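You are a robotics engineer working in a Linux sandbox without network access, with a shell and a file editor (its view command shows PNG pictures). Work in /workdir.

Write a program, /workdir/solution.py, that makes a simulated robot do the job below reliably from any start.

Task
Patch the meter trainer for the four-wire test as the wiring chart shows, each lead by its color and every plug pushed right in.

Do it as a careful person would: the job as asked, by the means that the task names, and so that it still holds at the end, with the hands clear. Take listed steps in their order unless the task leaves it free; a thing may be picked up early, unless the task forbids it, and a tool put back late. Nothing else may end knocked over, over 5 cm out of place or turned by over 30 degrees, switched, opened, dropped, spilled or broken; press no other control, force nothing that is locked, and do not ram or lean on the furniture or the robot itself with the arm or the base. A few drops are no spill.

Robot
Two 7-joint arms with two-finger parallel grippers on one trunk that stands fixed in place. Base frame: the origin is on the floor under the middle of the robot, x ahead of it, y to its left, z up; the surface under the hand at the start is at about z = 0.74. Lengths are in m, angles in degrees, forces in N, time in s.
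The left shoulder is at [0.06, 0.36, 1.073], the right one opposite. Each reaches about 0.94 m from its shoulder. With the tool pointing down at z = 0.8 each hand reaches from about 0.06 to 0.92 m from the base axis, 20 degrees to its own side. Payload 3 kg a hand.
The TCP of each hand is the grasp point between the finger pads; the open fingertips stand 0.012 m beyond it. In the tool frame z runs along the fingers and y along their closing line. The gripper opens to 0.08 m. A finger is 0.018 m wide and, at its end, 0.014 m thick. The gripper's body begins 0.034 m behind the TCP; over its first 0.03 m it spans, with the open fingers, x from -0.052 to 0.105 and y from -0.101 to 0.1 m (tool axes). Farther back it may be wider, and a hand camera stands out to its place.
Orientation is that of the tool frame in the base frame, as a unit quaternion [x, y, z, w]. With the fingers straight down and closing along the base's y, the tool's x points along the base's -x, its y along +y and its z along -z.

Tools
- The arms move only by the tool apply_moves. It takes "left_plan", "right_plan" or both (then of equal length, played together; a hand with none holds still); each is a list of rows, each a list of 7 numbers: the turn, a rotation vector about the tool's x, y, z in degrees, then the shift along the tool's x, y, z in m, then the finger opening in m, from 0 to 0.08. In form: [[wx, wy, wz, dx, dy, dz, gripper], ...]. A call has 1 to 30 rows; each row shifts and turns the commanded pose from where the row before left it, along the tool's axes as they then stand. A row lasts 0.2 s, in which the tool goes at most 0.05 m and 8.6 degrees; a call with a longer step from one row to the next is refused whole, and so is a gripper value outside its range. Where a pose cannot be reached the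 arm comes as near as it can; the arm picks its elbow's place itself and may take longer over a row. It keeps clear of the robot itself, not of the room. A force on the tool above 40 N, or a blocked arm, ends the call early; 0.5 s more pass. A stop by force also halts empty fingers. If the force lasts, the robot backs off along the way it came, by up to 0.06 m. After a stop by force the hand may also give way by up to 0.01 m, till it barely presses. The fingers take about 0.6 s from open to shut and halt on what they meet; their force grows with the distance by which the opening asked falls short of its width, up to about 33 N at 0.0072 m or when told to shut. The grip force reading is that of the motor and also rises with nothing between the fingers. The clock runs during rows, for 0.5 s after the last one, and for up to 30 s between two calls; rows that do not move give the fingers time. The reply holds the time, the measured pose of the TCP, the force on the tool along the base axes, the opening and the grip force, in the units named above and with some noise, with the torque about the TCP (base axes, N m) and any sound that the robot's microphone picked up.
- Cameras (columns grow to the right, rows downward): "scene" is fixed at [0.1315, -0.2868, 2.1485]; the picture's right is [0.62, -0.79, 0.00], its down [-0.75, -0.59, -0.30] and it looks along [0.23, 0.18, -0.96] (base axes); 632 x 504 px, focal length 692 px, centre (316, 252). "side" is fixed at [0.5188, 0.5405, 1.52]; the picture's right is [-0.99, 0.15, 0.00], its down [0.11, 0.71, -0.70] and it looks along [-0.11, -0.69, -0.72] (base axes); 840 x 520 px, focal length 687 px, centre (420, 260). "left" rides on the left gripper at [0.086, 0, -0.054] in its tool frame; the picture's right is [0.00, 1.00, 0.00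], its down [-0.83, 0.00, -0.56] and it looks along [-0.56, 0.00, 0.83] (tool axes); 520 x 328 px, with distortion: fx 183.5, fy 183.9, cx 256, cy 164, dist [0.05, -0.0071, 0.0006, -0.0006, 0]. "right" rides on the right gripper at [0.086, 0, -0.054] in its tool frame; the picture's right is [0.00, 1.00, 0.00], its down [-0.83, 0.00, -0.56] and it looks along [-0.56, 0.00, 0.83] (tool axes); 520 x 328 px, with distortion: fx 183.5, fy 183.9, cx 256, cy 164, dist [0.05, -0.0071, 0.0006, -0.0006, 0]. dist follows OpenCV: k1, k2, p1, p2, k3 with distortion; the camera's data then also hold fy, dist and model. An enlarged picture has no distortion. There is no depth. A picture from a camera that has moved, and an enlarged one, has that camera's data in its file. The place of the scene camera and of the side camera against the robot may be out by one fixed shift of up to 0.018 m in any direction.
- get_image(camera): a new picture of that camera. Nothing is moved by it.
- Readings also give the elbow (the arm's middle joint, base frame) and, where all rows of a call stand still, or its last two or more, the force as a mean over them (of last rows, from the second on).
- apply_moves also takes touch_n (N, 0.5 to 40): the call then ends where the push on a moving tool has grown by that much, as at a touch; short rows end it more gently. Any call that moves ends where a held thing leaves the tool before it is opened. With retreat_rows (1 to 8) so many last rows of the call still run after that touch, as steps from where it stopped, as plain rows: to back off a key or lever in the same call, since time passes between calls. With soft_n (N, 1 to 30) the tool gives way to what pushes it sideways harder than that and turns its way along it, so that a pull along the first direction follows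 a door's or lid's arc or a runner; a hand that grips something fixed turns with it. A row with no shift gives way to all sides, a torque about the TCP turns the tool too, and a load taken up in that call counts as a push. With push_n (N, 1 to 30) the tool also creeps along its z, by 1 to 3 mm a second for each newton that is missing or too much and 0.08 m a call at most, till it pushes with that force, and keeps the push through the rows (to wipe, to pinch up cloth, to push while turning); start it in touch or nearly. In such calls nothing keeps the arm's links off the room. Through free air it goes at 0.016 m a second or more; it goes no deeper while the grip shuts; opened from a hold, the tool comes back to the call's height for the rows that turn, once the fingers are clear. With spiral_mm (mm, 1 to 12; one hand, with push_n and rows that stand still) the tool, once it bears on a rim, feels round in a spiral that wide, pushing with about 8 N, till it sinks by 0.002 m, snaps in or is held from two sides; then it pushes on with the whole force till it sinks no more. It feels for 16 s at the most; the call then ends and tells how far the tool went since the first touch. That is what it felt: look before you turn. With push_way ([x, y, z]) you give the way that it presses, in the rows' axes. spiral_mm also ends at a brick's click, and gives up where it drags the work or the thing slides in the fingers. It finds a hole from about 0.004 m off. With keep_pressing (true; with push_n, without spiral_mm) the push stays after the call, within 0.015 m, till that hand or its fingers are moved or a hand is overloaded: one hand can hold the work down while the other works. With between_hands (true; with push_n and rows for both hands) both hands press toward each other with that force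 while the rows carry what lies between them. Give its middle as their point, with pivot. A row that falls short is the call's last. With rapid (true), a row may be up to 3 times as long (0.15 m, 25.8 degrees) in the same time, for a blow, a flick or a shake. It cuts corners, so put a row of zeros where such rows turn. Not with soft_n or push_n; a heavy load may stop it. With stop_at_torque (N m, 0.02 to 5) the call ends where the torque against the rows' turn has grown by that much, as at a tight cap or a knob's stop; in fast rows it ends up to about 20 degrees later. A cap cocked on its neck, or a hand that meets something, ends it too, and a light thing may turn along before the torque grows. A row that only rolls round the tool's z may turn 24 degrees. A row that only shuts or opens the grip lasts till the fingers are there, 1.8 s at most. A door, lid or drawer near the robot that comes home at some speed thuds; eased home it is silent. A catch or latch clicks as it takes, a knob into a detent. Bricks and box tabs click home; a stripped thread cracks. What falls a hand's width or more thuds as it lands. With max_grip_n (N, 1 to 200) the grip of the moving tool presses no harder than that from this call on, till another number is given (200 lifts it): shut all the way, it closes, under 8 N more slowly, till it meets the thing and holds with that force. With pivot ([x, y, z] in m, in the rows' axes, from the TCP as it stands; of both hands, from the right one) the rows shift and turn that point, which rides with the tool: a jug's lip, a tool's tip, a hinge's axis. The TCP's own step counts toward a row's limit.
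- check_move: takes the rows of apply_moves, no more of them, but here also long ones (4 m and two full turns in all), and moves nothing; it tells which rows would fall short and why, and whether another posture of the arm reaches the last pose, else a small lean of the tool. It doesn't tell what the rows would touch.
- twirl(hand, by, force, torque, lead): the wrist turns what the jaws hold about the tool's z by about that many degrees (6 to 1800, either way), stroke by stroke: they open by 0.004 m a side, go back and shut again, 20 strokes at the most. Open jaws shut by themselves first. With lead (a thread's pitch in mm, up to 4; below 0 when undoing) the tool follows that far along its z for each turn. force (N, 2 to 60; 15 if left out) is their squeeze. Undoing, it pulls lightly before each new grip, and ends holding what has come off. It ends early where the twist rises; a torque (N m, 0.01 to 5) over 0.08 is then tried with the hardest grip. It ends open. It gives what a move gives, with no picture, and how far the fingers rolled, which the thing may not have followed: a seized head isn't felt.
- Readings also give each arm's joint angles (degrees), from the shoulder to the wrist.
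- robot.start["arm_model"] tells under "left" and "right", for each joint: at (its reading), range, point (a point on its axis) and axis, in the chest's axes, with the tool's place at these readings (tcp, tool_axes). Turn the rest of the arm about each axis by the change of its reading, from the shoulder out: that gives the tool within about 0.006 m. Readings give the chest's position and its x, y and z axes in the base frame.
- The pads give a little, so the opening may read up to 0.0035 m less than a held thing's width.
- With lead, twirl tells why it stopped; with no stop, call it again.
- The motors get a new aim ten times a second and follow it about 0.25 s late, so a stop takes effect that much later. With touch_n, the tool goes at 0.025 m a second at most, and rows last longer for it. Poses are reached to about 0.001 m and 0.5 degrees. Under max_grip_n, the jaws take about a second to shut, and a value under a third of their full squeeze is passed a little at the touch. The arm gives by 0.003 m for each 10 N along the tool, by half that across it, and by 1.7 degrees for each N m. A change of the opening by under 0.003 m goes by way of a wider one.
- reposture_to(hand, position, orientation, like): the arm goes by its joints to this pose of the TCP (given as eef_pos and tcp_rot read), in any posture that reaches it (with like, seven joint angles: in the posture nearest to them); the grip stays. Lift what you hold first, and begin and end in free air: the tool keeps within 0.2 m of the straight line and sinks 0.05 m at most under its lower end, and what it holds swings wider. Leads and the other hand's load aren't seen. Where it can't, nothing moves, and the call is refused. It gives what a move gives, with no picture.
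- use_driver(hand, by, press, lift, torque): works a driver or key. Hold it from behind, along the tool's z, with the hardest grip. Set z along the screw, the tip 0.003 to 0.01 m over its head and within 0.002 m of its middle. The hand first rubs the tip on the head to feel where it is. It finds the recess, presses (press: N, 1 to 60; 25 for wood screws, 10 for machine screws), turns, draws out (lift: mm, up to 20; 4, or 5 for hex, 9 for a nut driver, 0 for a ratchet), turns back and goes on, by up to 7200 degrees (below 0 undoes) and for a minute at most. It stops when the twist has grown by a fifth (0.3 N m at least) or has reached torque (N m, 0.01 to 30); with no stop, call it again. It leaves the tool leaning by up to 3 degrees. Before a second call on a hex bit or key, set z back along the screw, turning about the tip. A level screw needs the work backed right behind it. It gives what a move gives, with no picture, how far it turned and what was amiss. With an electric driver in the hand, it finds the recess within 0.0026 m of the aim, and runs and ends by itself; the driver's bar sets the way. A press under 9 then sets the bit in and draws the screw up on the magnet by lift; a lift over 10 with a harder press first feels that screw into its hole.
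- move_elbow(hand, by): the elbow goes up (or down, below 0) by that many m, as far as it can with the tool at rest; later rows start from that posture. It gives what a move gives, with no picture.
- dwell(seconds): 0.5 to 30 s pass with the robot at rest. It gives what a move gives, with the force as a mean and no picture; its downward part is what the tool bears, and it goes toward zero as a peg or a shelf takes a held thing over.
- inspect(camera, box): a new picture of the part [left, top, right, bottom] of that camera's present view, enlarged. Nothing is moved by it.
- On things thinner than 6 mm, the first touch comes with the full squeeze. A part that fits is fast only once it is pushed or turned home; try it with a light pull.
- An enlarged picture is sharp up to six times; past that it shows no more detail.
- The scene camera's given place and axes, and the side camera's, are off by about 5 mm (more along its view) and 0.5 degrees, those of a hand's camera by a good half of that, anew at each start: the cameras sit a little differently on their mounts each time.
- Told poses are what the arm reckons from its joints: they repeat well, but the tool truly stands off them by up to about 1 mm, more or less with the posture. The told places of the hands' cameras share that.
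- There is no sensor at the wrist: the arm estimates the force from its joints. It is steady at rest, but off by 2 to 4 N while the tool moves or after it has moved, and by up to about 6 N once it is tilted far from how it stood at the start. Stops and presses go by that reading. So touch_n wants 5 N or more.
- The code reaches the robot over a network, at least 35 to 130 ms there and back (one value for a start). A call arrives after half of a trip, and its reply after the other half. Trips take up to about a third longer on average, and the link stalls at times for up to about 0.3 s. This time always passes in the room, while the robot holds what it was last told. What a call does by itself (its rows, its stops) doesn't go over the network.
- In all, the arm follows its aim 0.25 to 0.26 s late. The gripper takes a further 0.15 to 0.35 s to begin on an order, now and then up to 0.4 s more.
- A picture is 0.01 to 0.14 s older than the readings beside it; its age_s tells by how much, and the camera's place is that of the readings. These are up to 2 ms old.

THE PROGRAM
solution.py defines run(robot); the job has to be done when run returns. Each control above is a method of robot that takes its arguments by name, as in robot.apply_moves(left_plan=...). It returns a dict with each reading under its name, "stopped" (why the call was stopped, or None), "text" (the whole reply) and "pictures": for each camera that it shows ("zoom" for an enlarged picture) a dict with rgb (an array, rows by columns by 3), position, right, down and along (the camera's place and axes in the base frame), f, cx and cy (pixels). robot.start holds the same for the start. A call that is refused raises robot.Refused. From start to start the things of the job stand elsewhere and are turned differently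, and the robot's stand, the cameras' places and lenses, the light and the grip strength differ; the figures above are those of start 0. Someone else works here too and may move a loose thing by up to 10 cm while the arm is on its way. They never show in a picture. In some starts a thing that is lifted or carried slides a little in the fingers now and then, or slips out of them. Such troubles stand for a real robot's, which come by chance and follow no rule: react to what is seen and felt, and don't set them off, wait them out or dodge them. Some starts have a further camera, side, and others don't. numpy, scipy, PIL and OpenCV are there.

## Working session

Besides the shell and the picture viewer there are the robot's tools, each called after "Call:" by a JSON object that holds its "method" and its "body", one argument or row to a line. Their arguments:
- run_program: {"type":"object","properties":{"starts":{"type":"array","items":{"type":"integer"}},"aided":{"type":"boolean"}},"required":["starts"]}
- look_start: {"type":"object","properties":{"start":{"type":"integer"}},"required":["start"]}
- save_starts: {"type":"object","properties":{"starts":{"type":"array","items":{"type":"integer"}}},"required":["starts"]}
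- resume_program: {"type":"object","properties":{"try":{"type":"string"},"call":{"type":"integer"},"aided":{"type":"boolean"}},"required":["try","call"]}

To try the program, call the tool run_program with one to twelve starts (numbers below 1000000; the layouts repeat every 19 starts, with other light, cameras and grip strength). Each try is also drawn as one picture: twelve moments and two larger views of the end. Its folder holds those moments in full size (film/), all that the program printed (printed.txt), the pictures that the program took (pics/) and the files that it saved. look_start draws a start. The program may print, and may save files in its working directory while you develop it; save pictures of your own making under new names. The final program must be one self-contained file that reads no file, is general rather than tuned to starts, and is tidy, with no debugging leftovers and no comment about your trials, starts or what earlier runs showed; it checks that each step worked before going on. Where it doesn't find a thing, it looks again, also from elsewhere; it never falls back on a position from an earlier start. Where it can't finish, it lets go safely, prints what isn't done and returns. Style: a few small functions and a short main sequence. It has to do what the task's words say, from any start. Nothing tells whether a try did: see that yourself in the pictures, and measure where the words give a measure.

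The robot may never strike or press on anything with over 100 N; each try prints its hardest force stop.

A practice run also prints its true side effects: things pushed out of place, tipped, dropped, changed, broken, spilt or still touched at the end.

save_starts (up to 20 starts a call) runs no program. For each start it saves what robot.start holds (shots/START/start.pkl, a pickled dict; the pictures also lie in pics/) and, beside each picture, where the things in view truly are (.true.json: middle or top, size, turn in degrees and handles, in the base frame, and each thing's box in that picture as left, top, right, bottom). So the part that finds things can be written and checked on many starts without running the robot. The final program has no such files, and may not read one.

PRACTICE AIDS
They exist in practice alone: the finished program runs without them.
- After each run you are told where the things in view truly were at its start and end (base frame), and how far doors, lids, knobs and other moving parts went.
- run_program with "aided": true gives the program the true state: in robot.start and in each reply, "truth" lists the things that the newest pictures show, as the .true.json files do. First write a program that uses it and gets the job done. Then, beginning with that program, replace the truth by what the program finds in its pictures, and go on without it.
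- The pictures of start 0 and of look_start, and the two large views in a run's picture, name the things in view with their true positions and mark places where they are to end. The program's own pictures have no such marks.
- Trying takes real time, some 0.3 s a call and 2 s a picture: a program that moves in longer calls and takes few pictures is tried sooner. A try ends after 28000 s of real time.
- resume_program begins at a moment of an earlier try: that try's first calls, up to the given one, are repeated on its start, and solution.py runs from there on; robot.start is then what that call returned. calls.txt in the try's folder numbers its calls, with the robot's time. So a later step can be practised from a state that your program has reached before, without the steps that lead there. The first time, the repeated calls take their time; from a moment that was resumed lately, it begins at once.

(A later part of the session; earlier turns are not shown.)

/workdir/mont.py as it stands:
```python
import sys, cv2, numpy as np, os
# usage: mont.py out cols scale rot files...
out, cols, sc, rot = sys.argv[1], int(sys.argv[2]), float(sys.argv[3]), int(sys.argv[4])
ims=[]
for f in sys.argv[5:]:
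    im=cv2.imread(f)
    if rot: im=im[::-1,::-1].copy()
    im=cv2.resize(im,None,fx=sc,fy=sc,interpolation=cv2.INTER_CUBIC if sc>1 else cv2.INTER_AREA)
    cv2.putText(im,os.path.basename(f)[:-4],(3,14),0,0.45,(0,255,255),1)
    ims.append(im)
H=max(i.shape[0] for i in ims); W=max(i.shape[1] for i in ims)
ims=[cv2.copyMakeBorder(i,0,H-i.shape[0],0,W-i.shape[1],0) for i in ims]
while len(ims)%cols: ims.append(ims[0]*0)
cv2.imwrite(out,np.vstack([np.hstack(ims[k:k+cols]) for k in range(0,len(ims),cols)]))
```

View /workdir/tmp/a.png

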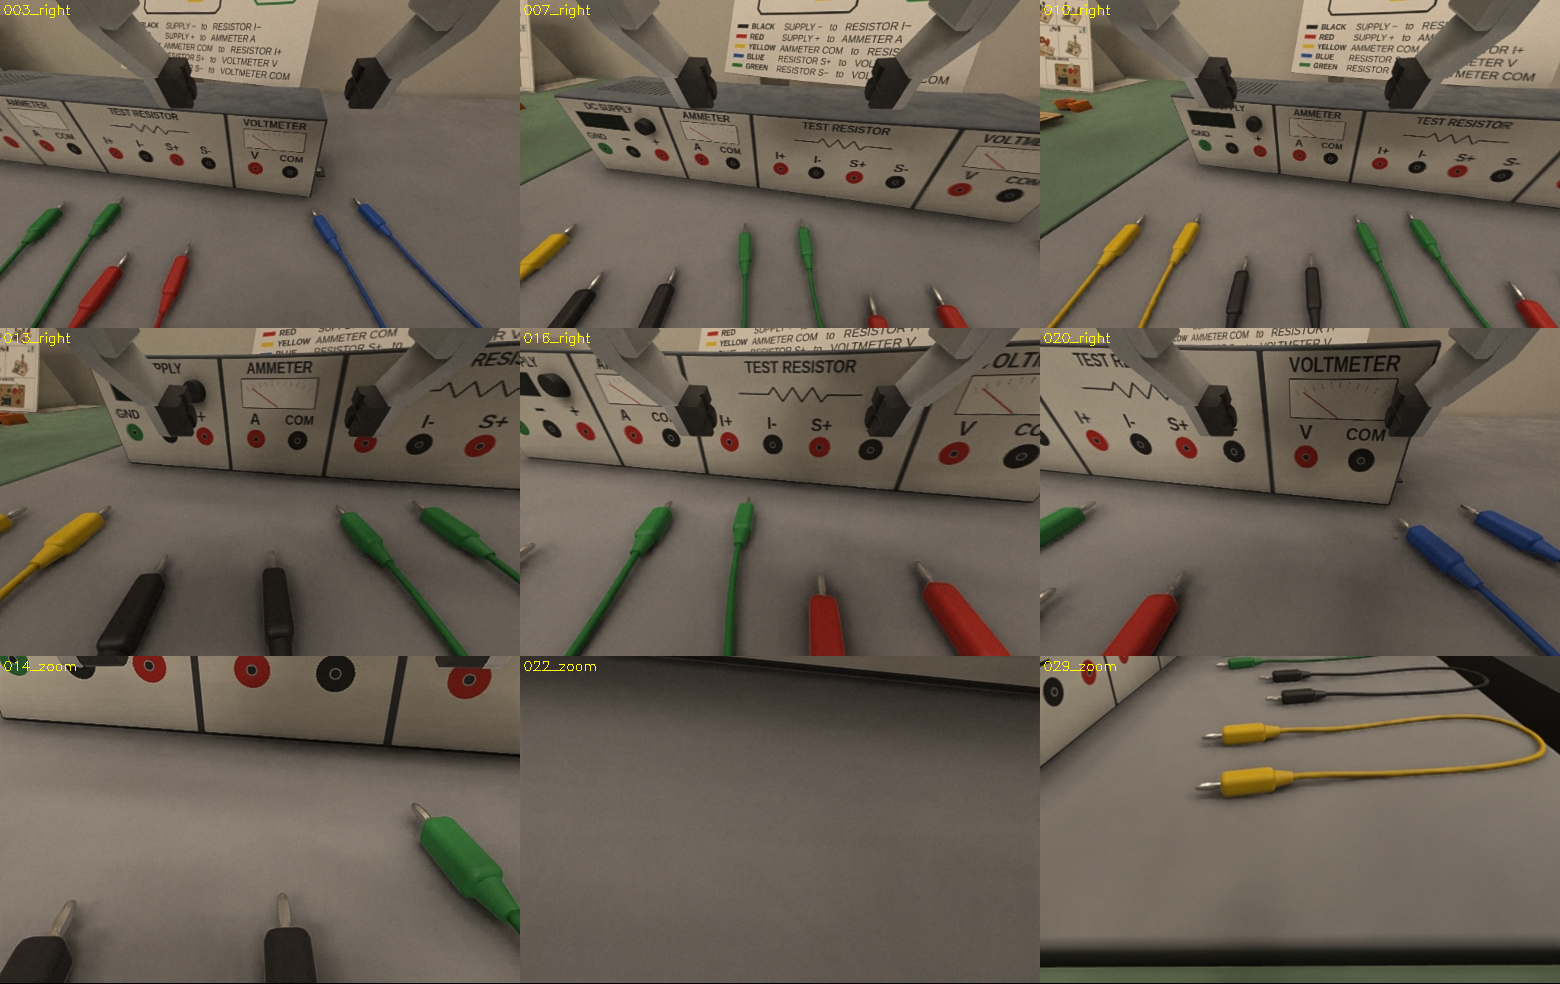

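```bash
cd /workdir; cat > tmp/tri.py <<'EOF'
import pickle, numpy as np, cv2
from scipy.optimize import least_squares
from scipy.spatial.transform import Rotation as Rot
D=pickle.load(open('runs/002_start0/explore1.pkl','rb'))
# rough picks in the rotated montage
picks={0:{3:(40,140),4:(74,148),5:(116,154),6:(145,157),7:(177,160),8:(208,164),9:(255,168),10:(290,172)},
1:{0:(606,148),1:(633,152),2:(662,155),3:(701,160),4:(733,163),5:(780,169),6:(816,173),7:(854,177),8:(896,182),9:(959,189),10:(1010,196)},
2:{0:(1205,145),1:(1232,148),2:(1260,151),3:(1299,155),4:(1330,158),5:(1380,163),6:(1417,167),7:(1458,171),8:(1501,176)},
3:{0:(134,432),2:(205,436),3:(256,439),4:(297,440),6:(419,444),7:(480,446)},
4:{1:(554,429),2:(585,432),3:(633,435),4:(671,437),5:(729,442),6:(772,444),7:(819,447),8:(871,450),9:(954,453),10:(1021,456)},
5:{5:(1097,440),6:(1141,444),7:(1186,448),9:(1305,457),10:(1360,460)}}
obs=[]
for i,pk in picks.items():
    p=D[i][1]['pictures']['right']; im=p['rgb'].astype(float)
    for j,(u,v) in pk.items():
        u=519-(u-520*(i%3)); v=327-(v-328*(i//3))
        g=im[:,:,1] if j else im[:,:,0]
        bg=np.percentile(g[v-16:v+17,max(0,u-20):u+21],80)
        m=(g<0.62*bg).astype(np.uint8)
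        m=cv2.morphologyEx(m,cv2.MORPH_CLOSE,np.ones((1,1),np.uint8))
        cs,_=cv2.findContours(m[max(0,v-16):v+17,max(0,u-24):u+25],cv2.RETR_EXTERNAL,cv2.CHAIN_APPROX_NONE,offset=(max(0,u-24),max(0,v-16)))
        c=[c for c in cs if cv2.pointPolygonTest(c,(u,v),False)>=0]
        if not c: continue
        M=cv2.moments(c[0]); uu,vv=M['m10']/M['m00'],M['m01']/M['m00']
        if np.hypot(uu-u,vv-v)>2.5: continue
        obs.append((i,j,uu,vv,p))
def proj(p,X,d):
    R=np.array([p['right'],p['down'],p['along']])
    c=Rot.from_rotvec(d[3:]).apply(R@(X-p['position'])-d[:3])
    K=np.array([[p['f'],0,p['cx']],[0,p['fy'],p['cy']],[0,0,1]])
    return cv2.projectPoints(c[None],np.zeros(3),np.zeros(3),K,p['dist'])[0].ravel()
def pts(x): 
    a=x[3]; s=np.r_[0,x[4:14]]
    return x[:3]+s[:,None]*np.array([np.sin(a),-np.cos(a),0])
def res(x):
    P=pts(x)
    return np.r_[np.concatenate([proj(p,P[j],x[14:])-[u+.5,v+.5] for i,j,u,v,p in obs]),x[14:17]/0.003*.3,x[17:]/0.005*.3]
s=least_squares(res,np.r_[0.58,0.05,0.78,0,np.arange(1,11)*0.04,np.zeros(6)])
print(len(obs),np.round(s.x,4),np.std(s.fun)); print(np.round(np.diff(np.r_[0,s.x[4:14]]),4))
np.save('tmp/panel0.npy',s.x)
# rectify panel
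x=s.x; a=x[3]; e=np.array([np.sin(a),-np.cos(a),0])
outs=[]
for i in (1,3,4):
    p=D[i][1]['pictures']['right']
    ss,zz=np.meshgrid(np.arange(-0.04,0.46,0.0003),np.arange(0.07,-0.05,-0.0003))
    X=x[:3]+ss[...,None]*e+zz[...,None]*np.array([0,0,1])
    R=np.array([p['right'],p['down'],p['along']]); d=x[14:]
    c=Rot.from_rotvec(d[3:]).apply((X.reshape(-1,3)-p['position'])@R.T-d[:3])
    K=np.array([[p['f'],0,p['cx']],[0,p['fy'],p['cy']],[0,0,1]])
    uv=cv2.projectPoints(c[:,None],np.zeros(3),np.zeros(3),K,p['dist'])[0].reshape(*ss.shape,2).astype(np.float32)-.5
    o=cv2.remap(p['rgb'][:,:,::-1],uv[...,0],uv[...,1],cv2.INTER_CUBIC)
    for k in range(0,500,10): cv2.line(o,(int(k/.3),0),(int(k/.3),12 if (k-40)%50==0 else 5),(0,255,255))
    for k in range(0,120,10): cv2.line(o,(0,int(k/.3)),(25 if k==70 else 10,int(k/.3)),(0,255,255))
    outs.append(o)
cv2.imwrite('tmp/a.png',np.vstack(outs))
EOF
python3 tmp/tri.py
```

```text
48 [ 0.5711  0.1152  0.7722 -0.0061  0.0431  0.0853  0.1429  0.1861  0.2495
  0.2937  0.3379  0.3818  0.4441  0.4871 -0.0014 -0.0057  0.0104  0.0098
  0.0067  0.0017] 0.39280555690080454
[0.0431 0.0422 0.0575 0.0432 0.0634 0.0443 0.0441 0.0439 0.0623 0.043 ]
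```

View /workdir/tmp/a.png

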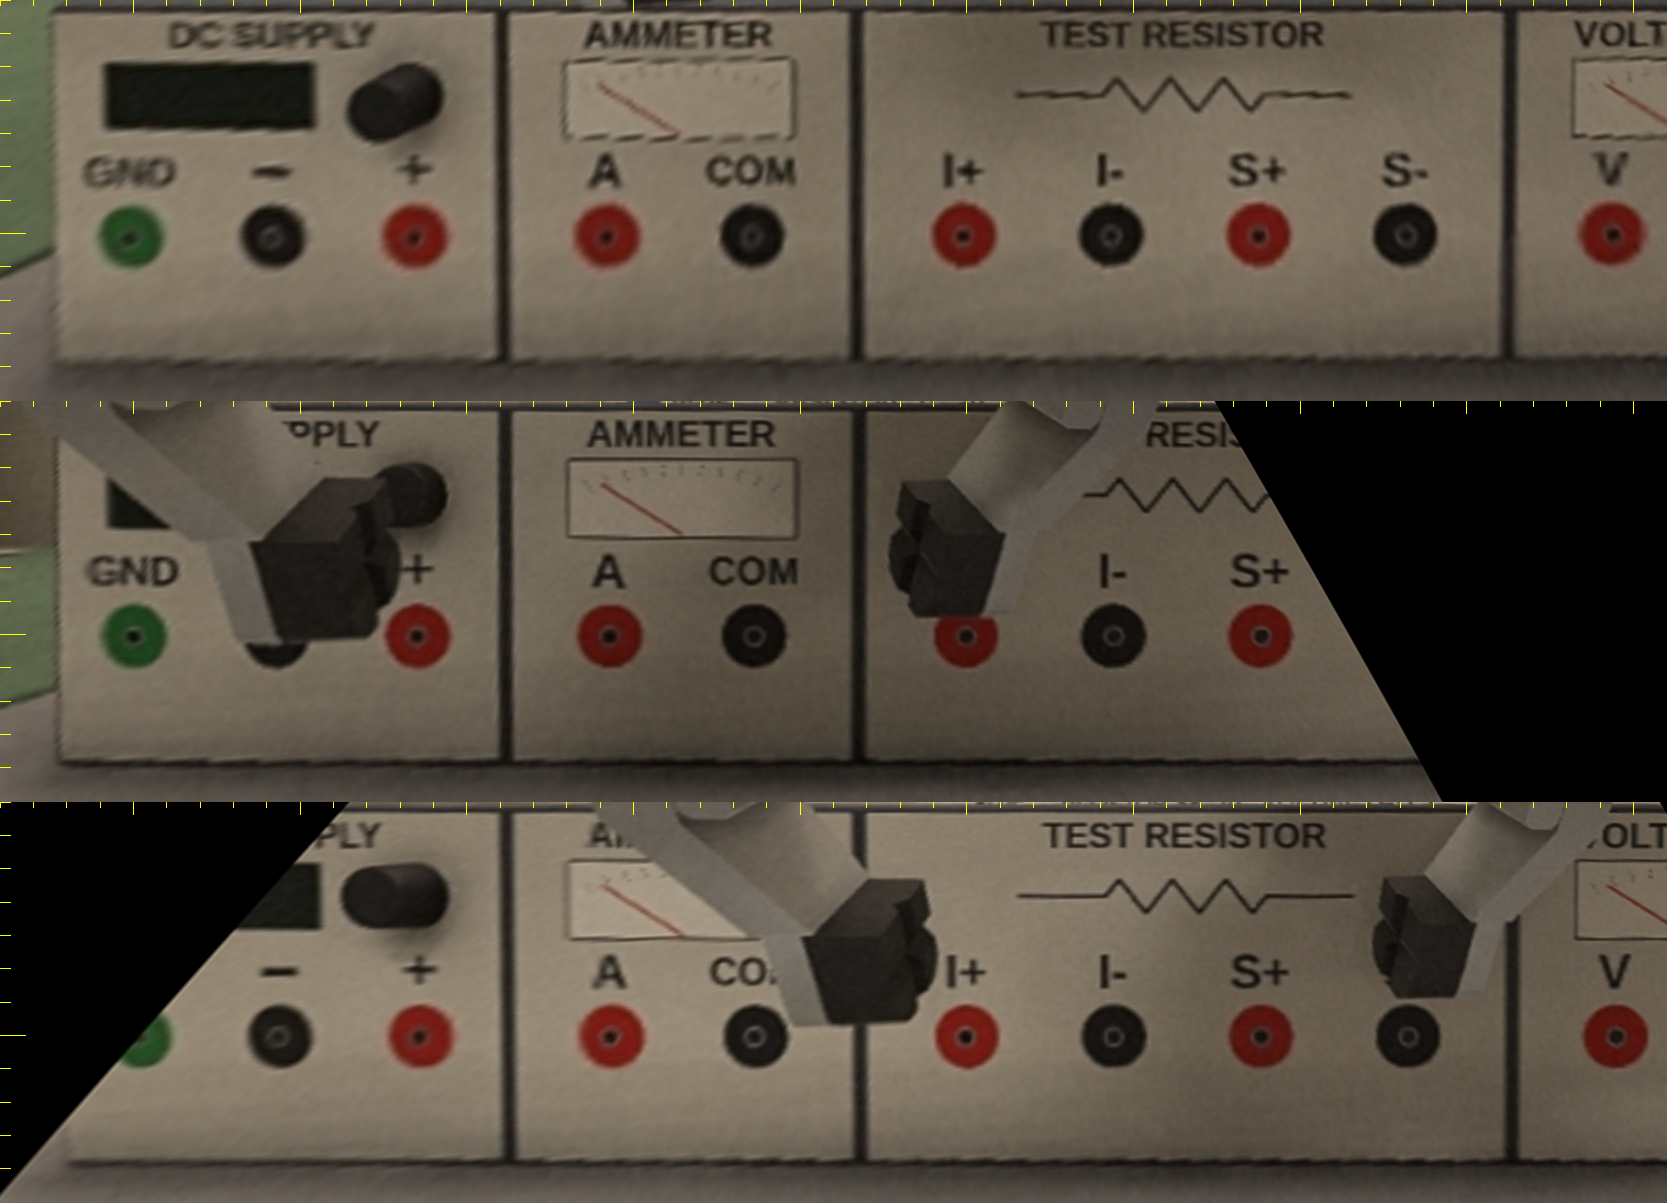

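```bash
cd /workdir; cat > lib0.py <<'EOF'
import numpy as np, pickle, time, cv2
from scipy.spatial.transform import Rotation as Rot

def tool_R(yaw, tilt):
    return (Rot.from_euler('z', yaw, degrees=True) * Rot.from_euler('y', -tilt, degrees=True) * Rot.from_quat([0,1,0,0]))

S = {}
def rows_to(hand, p, R, grip, step=0.04):
    r = S['r']
    p0 = np.array(r[hand+'_eef_pos']); R0 = Rot.from_quat(r[hand+'_tcp_rot'])
    w = (R0.inv()*R).as_rotvec(degrees=True)
    n = int(max(1, np.ceil(np.linalg.norm(p-p0)/step), np.ceil(np.linalg.norm(w)/8)))
    rows=[]
    for i in range(n):
        Ri = R0*Rot.from_rotvec(w*i/n, degrees=True)
        rows.append([*(w/n), *Ri.inv().apply((p-p0)/n), grip])
    return [[float(v) for v in x] for x in rows]

def show(tag,hand,r):
    print(tag,hand[0],r[hand+'_eef_pos'],'F',r[hand+'_contact_force'],'w',r[hand+'_width'],r[hand+'_grip_force'],r['stopped'], 'J',np.round(r[hand+'_joint angles']).astype(int))

def go(robot, hand, p, R, grip=0.08, step=0.04, still=0, **kw):
    p=np.array(p)
    r = robot.apply_moves(**{hand+'_plan': rows_to(hand,p,R,grip,step)+[[0,0,0,0,0,0,grip]]*still}, **kw)
    S['r']=r
    show('go err %s %s'%(np.round((np.array(r[hand+'_eef_pos'])-p)*1000,1), np.round((R.inv()*Rot.from_quat(r[hand+'_tcp_rot'])).as_rotvec(degrees=True),1)),hand,r)
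    return r

OUT={}
def zoom(robot,cam,X,half,name):
    p=S.get('cam'+cam)
    if cam in ('left','right'):
        r=S['r']; R=Rot.from_quat(r[cam+'_tcp_rot']); pos=np.array(r[cam+'_eef_pos'])+R.apply([0.086,0,-0.054])
        M=R.apply([[0,1,0],[-.83,0,-.56],[-.56,0,.83]]); f,cx,cy,W,H=183.5,256,164,520,328
    else:
        p=robot.start['pictures'][cam]; pos=p['position']; M=np.array([p['right'],p['down'],p['along']]); f,cx,cy=p['f'],p['cx'],p['cy']; H,W=p['rgb'].shape[:2]
    c=M@(np.array(X)-pos); u=cx+f*c[0]/c[2]; v=cy+f*c[1]/c[2]; h=half*f/c[2]
    box=[int(max(0,u-h)),int(max(0,v-h*H/W)),int(min(W,u+h)),int(min(H,v+h*H/W))]
    z=robot.inspect(camera=cam,box=box)
    OUT[name]=dict(z); cv2.imwrite('my_'+name+'.png',z['pictures']['zoom']['rgb'][:,:,::-1])
    return z
EOF
cat lib0.py > solution.py; cat >> solution.py <<'EOF'
def run(robot):
    S['r']=robot.start
    go(robot,'right',[0.48,-0.3,0.95],tool_R(0,0))
    c=np.array([0.436,0.131,0.746]); a=np.radians(11); d=np.array([np.cos(a),np.sin(a),0]); n=np.array([-d[1],d[0],0])
    # top view of the yellow plug
    R=tool_R(11,-15)
    go(robot,'left',c+[0,0,0.12]-R.apply([0.086,0,-0.054]),R)
    zoom(robot,'left',c,0.04,'top')
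    R=tool_R(11-90,25)
    go(robot,'left',c+[0,0,0.15],R)
    go(robot,'left',c+0.12*n+[0,0,0.04]-R.apply([0.086,0,-0.054])+[0,0,0.0],R)
    zoom(robot,'left',c,0.04,'side')
    R=tool_R(-90,50)
    go(robot,'left',[0.42,0.2,0.95],R)
    go(robot,'right',[0.42,-0.1,0.88],tool_R(0,0),0.012)
    zoom(robot,'left',[0.39,-0.1,0.93],0.12,'hand')
    zoom(robot,'left',[0.42,-0.1,0.89],0.04,'finger')
    go(robot,'right',[0.42,-0.1,0.88],tool_R(0,0),0.012)
    tcp=np.array(S['r']['right_eef_pos'])
    zoom(robot,'right',tcp,0.04,'pads')
    go(robot,'right',[0.42,-0.05,0.88],tool_R(60,0),0.05)
    zoom(robot,'left',[0.42,-0.05,0.89],0.05,'finger2')
    go(robot,'right',[0.42,-0.05,0.88],tool_R(90,0),0.012)
    zoom(robot,'left',[0.42,-0.05,0.90],0.05,'finger3')
    pickle.dump(OUT,open('explore2.pkl','wb'))
EOF
```

```text
(no output)
```

Call:
{"method": "run_program", "body": {
  "starts": [0]
}}

```text
start 0: the program ran to its end; ended at 18 s after 16 calls; force stops 1, the hardest at 40 N; side effects: none; picture: runs/003_start0/film.png
truly, at the start (base frame, m): black patch lead middle [0.296, -0.057, 0.742]; black banana plug middle [0.411, -0.001, 0.746], turned -78.0 degrees; black banana plug middle [0.424, -0.06, 0.746], turned -78.0 degrees; red patch lead middle [0.319, -0.266, 0.744]; red banana plug middle [0.432, -0.222, 0.746], turned -86.0 degrees; red banana plug middle [0.45, -0.276, 0.746], turned -81.0 degrees; yellow patch lead middle [0.32, 0.078, 0.742]; yellow banana plug middle [0.436, 0.131, 0.746], turned -79.0 degrees; yellow banana plug middle [0.447, 0.072, 0.746], turned -79.0 degrees; blue patch lead middle [0.422, -0.488, 0.742]; blue banana plug middle [0.519, -0.405, 0.746], turned -63.0 degrees; blue banana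 plug middle [0.546, -0.459, 0.746], turned -63.0 degrees; green patch lead middle [0.369, -0.176, 0.744]; green banana plug middle [0.479, -0.108, 0.746], turned -70.0 degrees; green banana plug middle [0.495, -0.165, 0.746], turned -77.0 degrees; wiring chart middle [0.85, -0.182, 0.921], turned -103.0 degrees
truly, at the end (base frame, m): black patch lead middle [0.296, -0.057, 0.742]; black banana plug middle [0.411, -0.001, 0.746], turned -78.0 degrees; black banana plug middle [0.424, -0.06, 0.746], turned -78.0 degrees; red patch lead middle [0.319, -0.266, 0.744]; red banana plug middle [0.432, -0.222, 0.746], turned -86.0 degrees; red banana plug middle [0.45, -0.276, 0.746], turned -81.0 degrees; yellow patch lead middle [0.32, 0.078, 0.742]; yellow banana plug middle [0.436, 0.131, 0.746], turned -79.0 degrees; yellow banana plug middle [0.447, 0.072, 0.746], turned -79.0 degrees; blue patch lead middle [0.422, -0.488, 0.742]; blue banana plug middle [0.519, -0.405, 0.746], turned -63.0 degrees; blue banana plug middle [0.546, -0.459, 0.746], turned -63.0 degrees; green patch lead middle [0.369, -0.176, 0.744]; green banana plug middle [0.479, -0.108, 0.746], turned -70.0 degrees; green banana plug middle [0.495, -0.165, 0.746], turned -77.0 degrees; wiring chart middle [0.85, -0.182, 0.921], turned -103.0 degrees
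go err [-0.7  0.  -0.8] [0.1 0.  0. ] r [0.4793, -0.3, 0.9492] F [0.4, -0.5, -1.3] w 0.08 0.1 None J [  0 -10   8 150   2  40   7]
go err [-5.4 -5.  14.8] [-0.3 -0.8  0.9] l [0.4984, 0.1392, 0.8064] F [0.8, 1.4, 1.3] w 0.08 0.0 stopped in row 8 (left hand): the force on the tool passed its limit at 40 N (the readings are from after the stop); the commanded pose is now the measured one J [ 24  23   1 130  12  39  25]
go err [ 0.8 -0.4  0.6] [ 0.2 -0.2 -0. ] l [0.4368, 0.1306, 0.8966] F [0.0, 1.4, -0.2] w 0.08 0.1 None J [   6   -1   26  153   61   22 -103]
go err [-0.   0.3 -0.6] [-0.1 -0.   0.1] l [0.4323, 0.1502, 0.7728] F [1.2, -0.2, 1.7] w 0.08 0.0 None J [   4   24   27  143   95    8 -145]
go err [-0.5 -0.5  0.6] [-0.1  0.5 -0.1] l [0.4195, 0.1995, 0.9506] F [2.1, -1.6, -1.1] w 0.08 0.0 None J [ -10  -13   18  157   72   57 -136]
go err [ 0.1  1.  -0.7] [ 0.2 -0.1 -0.2] r [0.4201, -0.099, 0.8793] F [-1.2, -0.7, -1.1] w 0.0124 0.1 None J [ 12   4  23 148  -3  29  38]
go err [ 0.3 -0.1  0.4] [-0.2  0.3  0.1] r [0.4203, -0.1001, 0.8804] F [-0.1, 0.3, -1.1] w 0.0124 0.1 None J [ 12   3  24 148  -2  29  37]
go err [ 0.  -0.6 -0.4] [0.3 0.2 0.2] r [0.42, -0.0506, 0.8796] F [1.1, -0.3, -1.5] w 0.0504 0.0 None J [ 11   8  28 142  -8  31 -13]
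go err [0.1 0.2 0. ] [ 0.3 -0.3 -0.2] r [0.4201, -0.0498, 0.88] F [-0.7, 0.2, -1.4] w 0.0124 0.0 None J [  8   8  32 143  -9  30 -43]
```

```bash
cd /workdir/runs/003_start0; python3 /workdir/mont.py /workdir/tmp/a.png 3 1.2 1 my_top.png my_side.png my_hand.png my_finger.png my_pads.png my_finger2.png my_finger3.png
```

```text
(no output)
```

View /workdir/tmp/a.png

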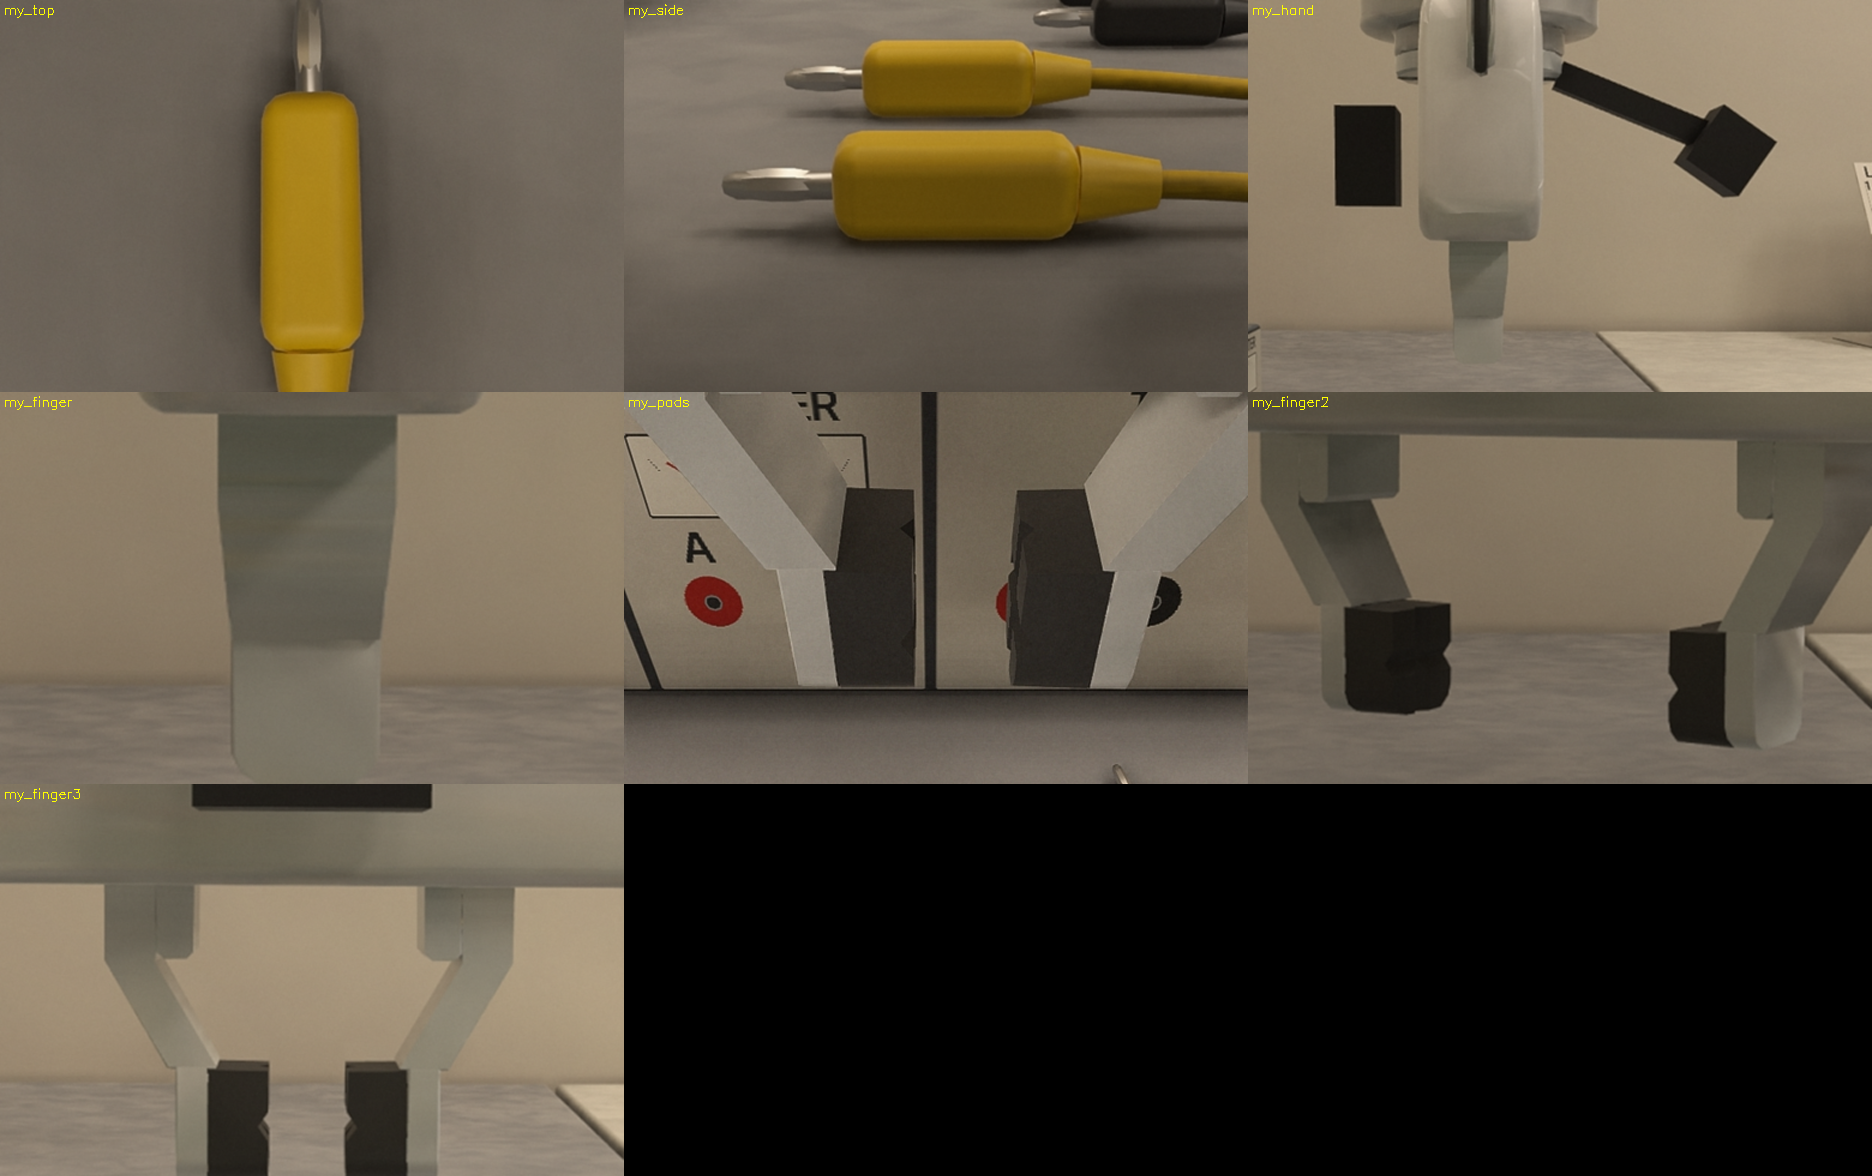

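```bash
cd /workdir; cat > tmp/m.py <<'EOF'
import pickle, numpy as np
from scipy.spatial.transform import Rotation as Rot
D=pickle.load(open('runs/003_start0/explore2.pkl','rb'))
def bp(name,U,V,ox,oy,n,x0):
    p=D[name]['pictures']['zoom']; H,W=p['rgb'].shape[:2]
    u=W-(U-ox)/1.2; v=H-(V-oy)/1.2
    d=p['along']+(u-p['cx'])/p['f']*p['right']+(v-p['cy'])/p['f']*p['down']
    t=(np.array(x0)-p['position'])@n/(d@n); return p['position']+t*d
tcp=np.array(D['hand']['right_eef_pos']); R=Rot.from_quat(D['hand']['right_tcp_rot'])
print(D['hand']['pictures']['zoom']['position'],tcp)
for nm,U,V,y in [('blk lo front',1335,205,.02),('blk lo rear',1396,206,.02),('blk hi front',1335,105,.02),('tip',1478,363,.02),('body bot front',1422,240,.09),('body bot rear',1538,240,.09),('body hi front',1419,60,.1),('cam low',1738,196,.012),('cam rear',1777,142,.012),('cam front',1686,158,.012),('cam top',1724,105,.012)]:
    print(nm,np.round(R.inv().apply(bp('hand',U,V,1248,0,np.array([0,1,0]),tcp+[0,y,0])-tcp),4))
c=np.array([0.436,0.131,0.746]); a=np.radians(11); d=np.array([np.cos(a),np.sin(a),0]); n=np.array([-d[1],d[0],0])
for nm,U,V in [('tip',722,184),('front',833,185),('rear',1080,185),('sleeve end',1162,185),('sl top',1082,147),('sl bot',1080,220),('se top',1162,160),('se bot',1160,208),('cab top',1200,171),('cab bot',1200,200),('pin top',790,168),('pin bot',790,200),('body top',950,131),('body bot',950,240)]:
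    X=bp('side',U,V,624,0,n,c)-c; print(nm,round(X@d*1000,1),round(X[2]*1000,1))
for nm,U,V in [('front',309,92),('rear',311,350),('l',261,220),('r',360,220),('sl',272,352),('sr',354,352)]:
    X=bp('top',U,V,0,0,np.array([0,0,1]),c+[0,0,.002])-c; print(nm,round(X@d*1000,1),round(X@n*1000,1))
tcp=np.array(D['finger3']['right_eef_pos']); R=Rot.from_quat(D['finger3']['right_tcp_rot'])
for nm,U,V,x in [('blk l',193,806,-.052),('blk r',432,808,-.052),('pad l',269,1071,-.009),('pad r',346,1071,-.009),('pad l out',208,1071,-.009),('fing out',177,1071,-.009),('knee',105,960,-.01),('groove',262,1128,-.009)]:
    print(nm,np.round(R.inv().apply(bp('finger3',U,V,0,784,R.apply([1,0,0]),tcp+R.apply([x,0,0]))-tcp),4))
EOF
python3 tmp/m.py
```

```text
Traceback (most recent call last):
  File "/workdir/tmp/m.py", line 9, in <module>
    tcp=np.array(D['hand']['right_eef_pos']); R=Rot.from_quat(D['hand']['right_tcp_rot'])
                 ~~~~~~~~~^^^^^^^^^^^^^^^^^
KeyError: 'right_eef_pos'
```

```bash
cd /workdir; python3 - <<'EOF'
s=open('tmp/m.py').read()
s=s.replace("tcp=np.array(D['hand']['right_eef_pos']); R=Rot.from_quat(D['hand']['right_tcp_rot'])","print(list(D['hand'])); tcp=np.array([0.4201, -0.099, 0.8793]); R=Rot.from_quat([0,1,0,0])")
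s=s.replace("tcp=np.array(D['finger3']['right_eef_pos']); R=Rot.from_quat(D['finger3']['right_tcp_rot'])","tcp=np.array([0.4201, -0.0498, 0.88]); R=Rot.from_euler('z',90,degrees=True)*Rot.from_quat([0,1,0,0])")
open('tmp/m.py','w').write(s)
EOF
python3 tmp/m.py; python3 -c "
import pickle
D=pickle.load(open('/workdir/runs/002_start0/explore1.pkl','rb')); print(list(D[0][1]), D[0][1]['text'])"
```

```text
['stopped', 'text', '4.67 times; it has an f, cx and cy of its own', 'pictures']
[0.4202 0.296  0.9204] [ 0.4201 -0.099   0.8793]
blk lo front [-0.0526  0.02   -0.048 ]
blk lo rear [-0.0305  0.02   -0.0477]
blk hi front [-0.0522  0.02   -0.0836]
tip [-0.0007  0.02    0.0095]
body bot front [-0.0172  0.09   -0.0365]
body bot rear [ 0.017   0.09   -0.0366]
body hi front [-0.0174  0.1    -0.087 ]
cam low [ 0.095   0.012  -0.0519]
cam rear [ 0.1087  0.012  -0.0715]
cam front [ 0.0755  0.012  -0.0656]
cam top [ 0.0889  0.012  -0.0848]
tip 27.3 2.0
front 13.2 1.8
rear -18.0 1.8
sleeve end -28.4 1.8
sl top -17.9 6.6
sl bot -18.4 -2.8
se top -28.0 5.0
se bot -28.5 -1.2
cab top -33.0 3.6
cab bot -33.5 -0.2
pin top 18.5 4.0
pin bot 18.8 -0.1
body top -1.5 8.6
body bot -1.6 -5.5
front 13.6 -1.6
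rear -17.1 -1.6
l -2.2 4.6
r -2.3 -7.8
sl -17.2 3.1
sr -17.4 -6.7
blk l [-0.052  -0.0163 -0.0475]
blk r [-0.052   0.0159 -0.0473]
pad l [-0.009  -0.0068 -0.0074]
pad r [-0.009   0.0052 -0.0075]
pad l out [-0.009  -0.0164 -0.0074]
fing out [-0.009  -0.0212 -0.0074]
knee [-0.01   -0.0323 -0.0247]
groove [-0.009  -0.0079  0.0016]
['stopped', 'text', 'taken', 'truth', 'pictures'] taken
```

```bash
cd /workdir; sed -i 's|x\[14:17\]/0.003\*.3,x\[17:\]/0.005\*.3\]|x[14:17]/0.003*1.5,x[17:]/0.005*1.5]|' tmp/tri.py; python3 tmp/tri.py
cat lib0.py > solution.py; cat >> solution.py <<'EOF'
def plugs(robot,color):
    t=robot.get_image(camera='scene')['truth']
    t=t['things'] if isinstance(t,dict) else t
    return [x for x in t if x['name']==color+' banana plug']
def run(robot):
    S['r']=robot.start
    go(robot,'left',[0.42,0.25,0.95],tool_R(0,0))
    c=np.array([0.479,-0.108,0.746]); yaw=20; a=np.radians(yaw); d=np.array([np.cos(a),np.sin(a),0])
    g=c-0.006*d; g[2]=0.755
    R=tool_R(yaw,30)
    go(robot,'right',g+[0,0,0.12],R,0.03)
    go(robot,'right',g+[0,0,0.02],R,0.03)
    zoom(robot,'right',g,0.05,'pre')
    go(robot,'right',g-[0,0,0.005],R,0.03,touch_n=6)
    go(robot,'right',g,R,0.03,still=2)
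    zoom(robot,'right',g,0.05,'down')
    go(robot,'right',g,R,0.0,still=4)
    zoom(robot,'right',g,0.04,'shut')
    go(robot,'right',g+[0,0,0.04],R,0.0,still=2)
    zoom(robot,'right',g+[0,0,0.035],0.04,'lift')
    x=np.array([0.5705,0.1152-0.3818,0.778])
    R=tool_R(0,30)
    pre=x+[-0.019-0.014-0.02,0,0.009]
    go(robot,'right',pre+[0,0,0.02],R,0.0,step=0.02,still=2)
    zoom(robot,'right',pre+[0,0,0.01],0.06,'above')
    go(robot,'right',pre,R,0.0,still=2)
    zoom(robot,'right',pre,0.04,'front')
    zoom(robot,'side',x-[0.03,0,0],0.1,'front_side')
    pickle.dump(OUT,open('explore3.pkl','wb'))
EOF
```

```text
48 [ 5.646e-01  1.160e-01  7.802e-01 -3.900e-03  4.300e-02  8.530e-02
  1.427e-01  1.858e-01  2.491e-01  2.934e-01  3.375e-01  3.815e-01
  4.440e-01  4.870e-01  0.000e+00 -0.000e+00  1.100e-03 -1.000e-04
  4.100e-03  1.300e-03] 0.4528546921605578
[0.043  0.0423 0.0575 0.0431 0.0632 0.0443 0.0441 0.044  0.0625 0.0431]
```

Call:
{"method": "run_program", "body": {
  "starts": [0],
  "aided": true
}}

```text
start 0: the program ran to its end; ended at 17 s after 16 calls; force stops 1, the hardest at 40 N; side effects: none; picture: runs/004_start0/film.png
truly, at the start (base frame, m): black patch lead middle [0.296, -0.057, 0.742]; black banana plug middle [0.411, -0.001, 0.746], turned -78.0 degrees; black banana plug middle [0.424, -0.06, 0.746], turned -78.0 degrees; red patch lead middle [0.319, -0.266, 0.744]; red banana plug middle [0.432, -0.222, 0.746], turned -86.0 degrees; red banana plug middle [0.45, -0.276, 0.746], turned -81.0 degrees; yellow patch lead middle [0.32, 0.078, 0.742]; yellow banana plug middle [0.436, 0.131, 0.746], turned -79.0 degrees; yellow banana plug middle [0.447, 0.072, 0.746], turned -79.0 degrees; blue patch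 lead middle [0.422, -0.488, 0.742]; blue banana plug middle [0.519, -0.405, 0.746], turned -63.0 degrees; blue banana plug middle [0.546, -0.459, 0.746], turned -63.0 degrees; green patch lead middle [0.369, -0.176, 0.744]; green banana plug middle [0.479, -0.108, 0.746], turned -70.0 degrees; green banana plug middle [0.495, -0.165, 0.746], turned -77.0 degrees; wiring chart middle [0.85, -0.182, 0.921], turned -103.0 degrees
truly, at the end (base frame, m): black patch lead middle [0.296, -0.057, 0.742]; black banana plug middle [0.411, -0.001, 0.746], turned -78.0 degrees; black banana plug middle [0.424, -0.06, 0.746], turned -78.0 degrees; red patch lead middle [0.319, -0.266, 0.744]; red banana plug middle [0.433, -0.222, 0.746], turned -86.0 degrees; red banana plug middle [0.45, -0.276, 0.746], turned -81.0 degrees; yellow patch lead middle [0.32, 0.078, 0.742]; yellow banana plug middle [0.436, 0.131, 0.746], turned -79.0 degrees; yellow banana plug middle [0.447, 0.072, 0.746], turned -79.0 degrees; blue patch lead middle [0.422, -0.488, 0.742]; blue banana plug middle [0.519, -0.405, 0.746], turned -63.0 degrees; blue banana plug middle [0.546, -0.459, 0.746], turned -63.0 degrees; green patch lead middle [0.369, -0.176, 0.744]; green banana plug middle [0.478, -0.108, 0.747], turned -70.0 degrees; green banana plug middle [0.495, -0.165, 0.746], turned -77.0 degrees; wiring chart middle [0.85, -0.182, 0.921], turned -103.0 degrees
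go err [0.3 0.4 0.1] [0.2 0.  0. ] l [0.4203, 0.2504, 0.9501] F [0.0, 2.2, 0.6] w 0.08 0.1 None J [ 22 -18  -6 158  -3  40  19]
go err [-0.2  1.  -0.3] [ 0.2  0.  -0.1] r [0.4732, -0.1091, 0.8747] F [0.6, -0.8, -1.1] w 0.03 0.0 None J [  -8   12   30  141 -109    7  107]
go err [-0.5  0.3  0.8] [-0.3 -0.2  0. ] r [0.4729, -0.1098, 0.7758] F [1.3, -0.7, -2.0] w 0.03 0.1 None J [ -19   35   42  136 -131   23  119]
go err [ 0.9 -1.   5.2] [0.2 0.2 0. ] r [0.4743, -0.1111, 0.7552] F [1.5, 0.5, -1.9] w 0.03 0.0 stopped in row 1 (right hand): the force on the tool changed by as much as was asked; the commanded pose now lies on the row's line, as far along as the tool got J [ -22   41   44  136 -132   28  116]
go err [-0.3  0.6  0.2] [ 0.2  0.1 -0.1] r [0.4731, -0.1095, 0.7552] F [0.6, 0.4, -1.1] w 0.03 0.1 None J [ -23   42   45  136 -132   29  115]
go err [-0.6 -0.5  0.1] [-0.2 -0.3  0.1] r [0.4728, -0.1106, 0.7551] F [-0.4, 0.5, -0.5] w 0.0113 33.4 stopped in row 3 (right hand): the force on the tool passed its limit at 40 N (the readings are from after the stop); the commanded pose is now the measured one J [ -26   43   47  136 -133   30  115]
go err [0.1 0.4 0.1] [-0.1 -0.  -0. ] r [0.4735, -0.1097, 0.7951] F [0.7, -1.1, -0.5] w 0.0 25.7 None J [ -34   40   55  140 -125   30  107]
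go err [ 0.1 -0.7  0.1] [ 0.1 -0.1 -0. ] r [0.5176, -0.2673, 0.8071] F [-0.6, -0.3, -1.7] w 0.0 25.7 None J [ -58   37   58  143 -125   30  108]
go err [-0.6  0.1 -0.2] [ 0.1 -0.2 -0. ] r [0.5169, -0.2665, 0.7868] F [1.0, 0.2, -1.5] w 0.0 25.7 None J [ -58   44   58  142 -128   34  107]
```

```bash
cd /workdir/runs/004_start0; python3 /workdir/mont.py /workdir/tmp/a.png 3 1 1 my_pre.png my_down.png my_shut.png my_lift.png my_above.png my_front.png
```

```text
(no output)
```

View /workdir/tmp/a.png

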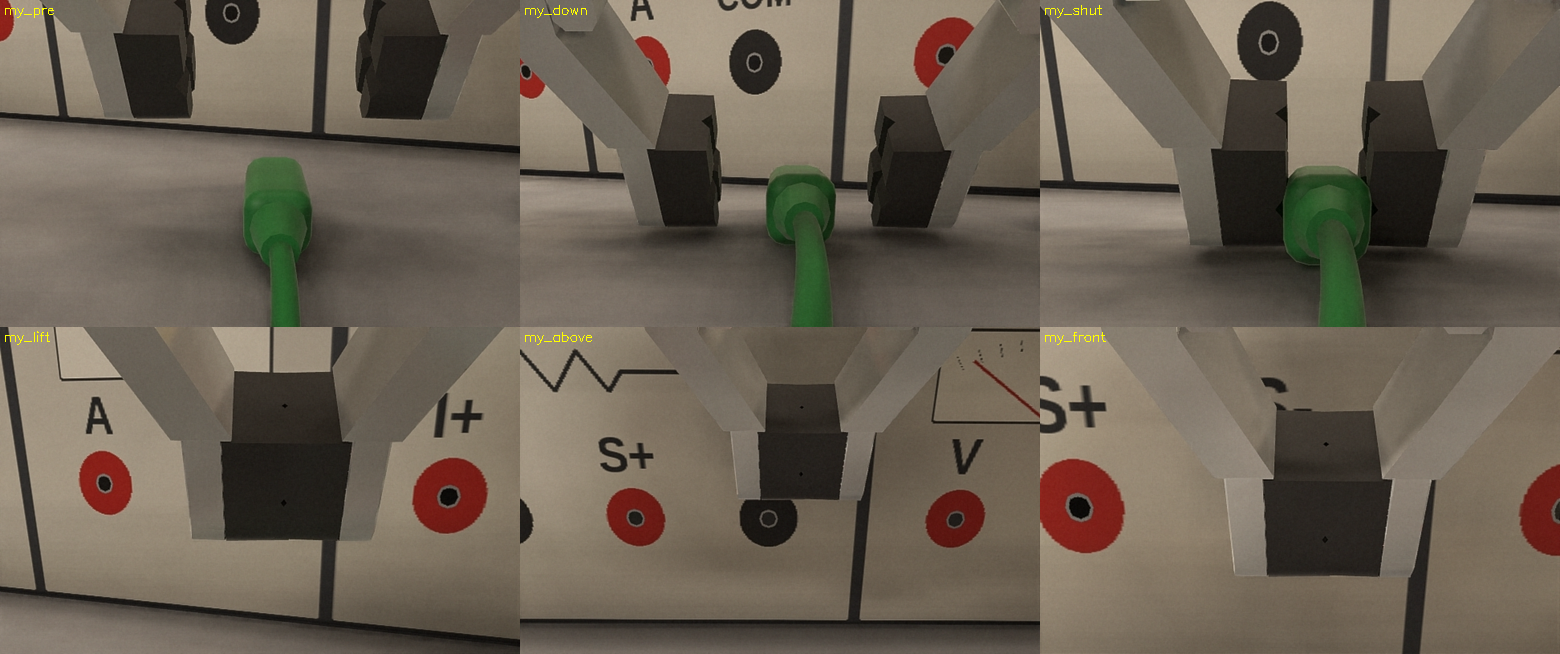

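```bash
cd /workdir; cat >> lib0.py <<'EOF'
def truth(robot,cam):
    t=robot.get_image(camera=cam)['truth']
    return t['things'] if isinstance(t,dict) else t
def near(robot,cam,c):
    T=[x for x in truth(robot,cam) if 'plug' in x['name']]
    x=min(T,key=lambda x:np.linalg.norm(np.array(x['centre'])-c))
    return x
EOF
cat lib0.py > solution.py; cat >> solution.py <<'EOF'
def run(robot):
    S['r']=robot.start
    go(robot,'left',[0.42,0.25,0.95],tool_R(0,0))
    tests=[([0.479,-0.108],20,30,0.0015,10),([0.495,-0.165],13,30,0.0015,200),([0.432,-0.222],4,20,0.001,200),([0.45,-0.276],9,0,0.001,200),([0.424,-0.06],12,30,0.0005,20),([0.519,-0.405],27,25,0.001,200)]
    for k,(c,yaw,tilt,clear,N) in enumerate(tests):
        print('---',k,tilt,clear,N)
        c=np.array([*c,0.746]); a=np.radians(yaw); d=np.array([np.cos(a),np.sin(a),0]); t=np.radians(tilt)
        g=c-0.006*d; g[2]=0.74+0.009*np.sin(t)+0.012*np.cos(t)+clear
        R=tool_R(yaw,tilt)
        go(robot,'right',g+[0,0,0.1],R,0.03)
        go(robot,'right',g+[0,0,0.01],R,0.03)
        go(robot,'right',g,R,0.03,still=2)
        go(robot,'right',g,R,0.0,still=8,max_grip_n=N)
        print(near(robot,'right',c))
        go(robot,'right',g+[0,0,0.04],R,0.0,step=0.01,still=3)
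        print(near(robot,'right',c+[0,0,0.04]))
        zoom(robot,'right',g+[0,0,0.035],0.04,'lift%d'%k)
        go(robot,'right',g+[0,0,0.001],R,0.0,step=0.01)
        go(robot,'right',g+[0,0,0.001],R,0.03,still=3)
        go(robot,'right',g+[0,0,0.1],R,0.03)
EOF
```

```text
(no output)
```

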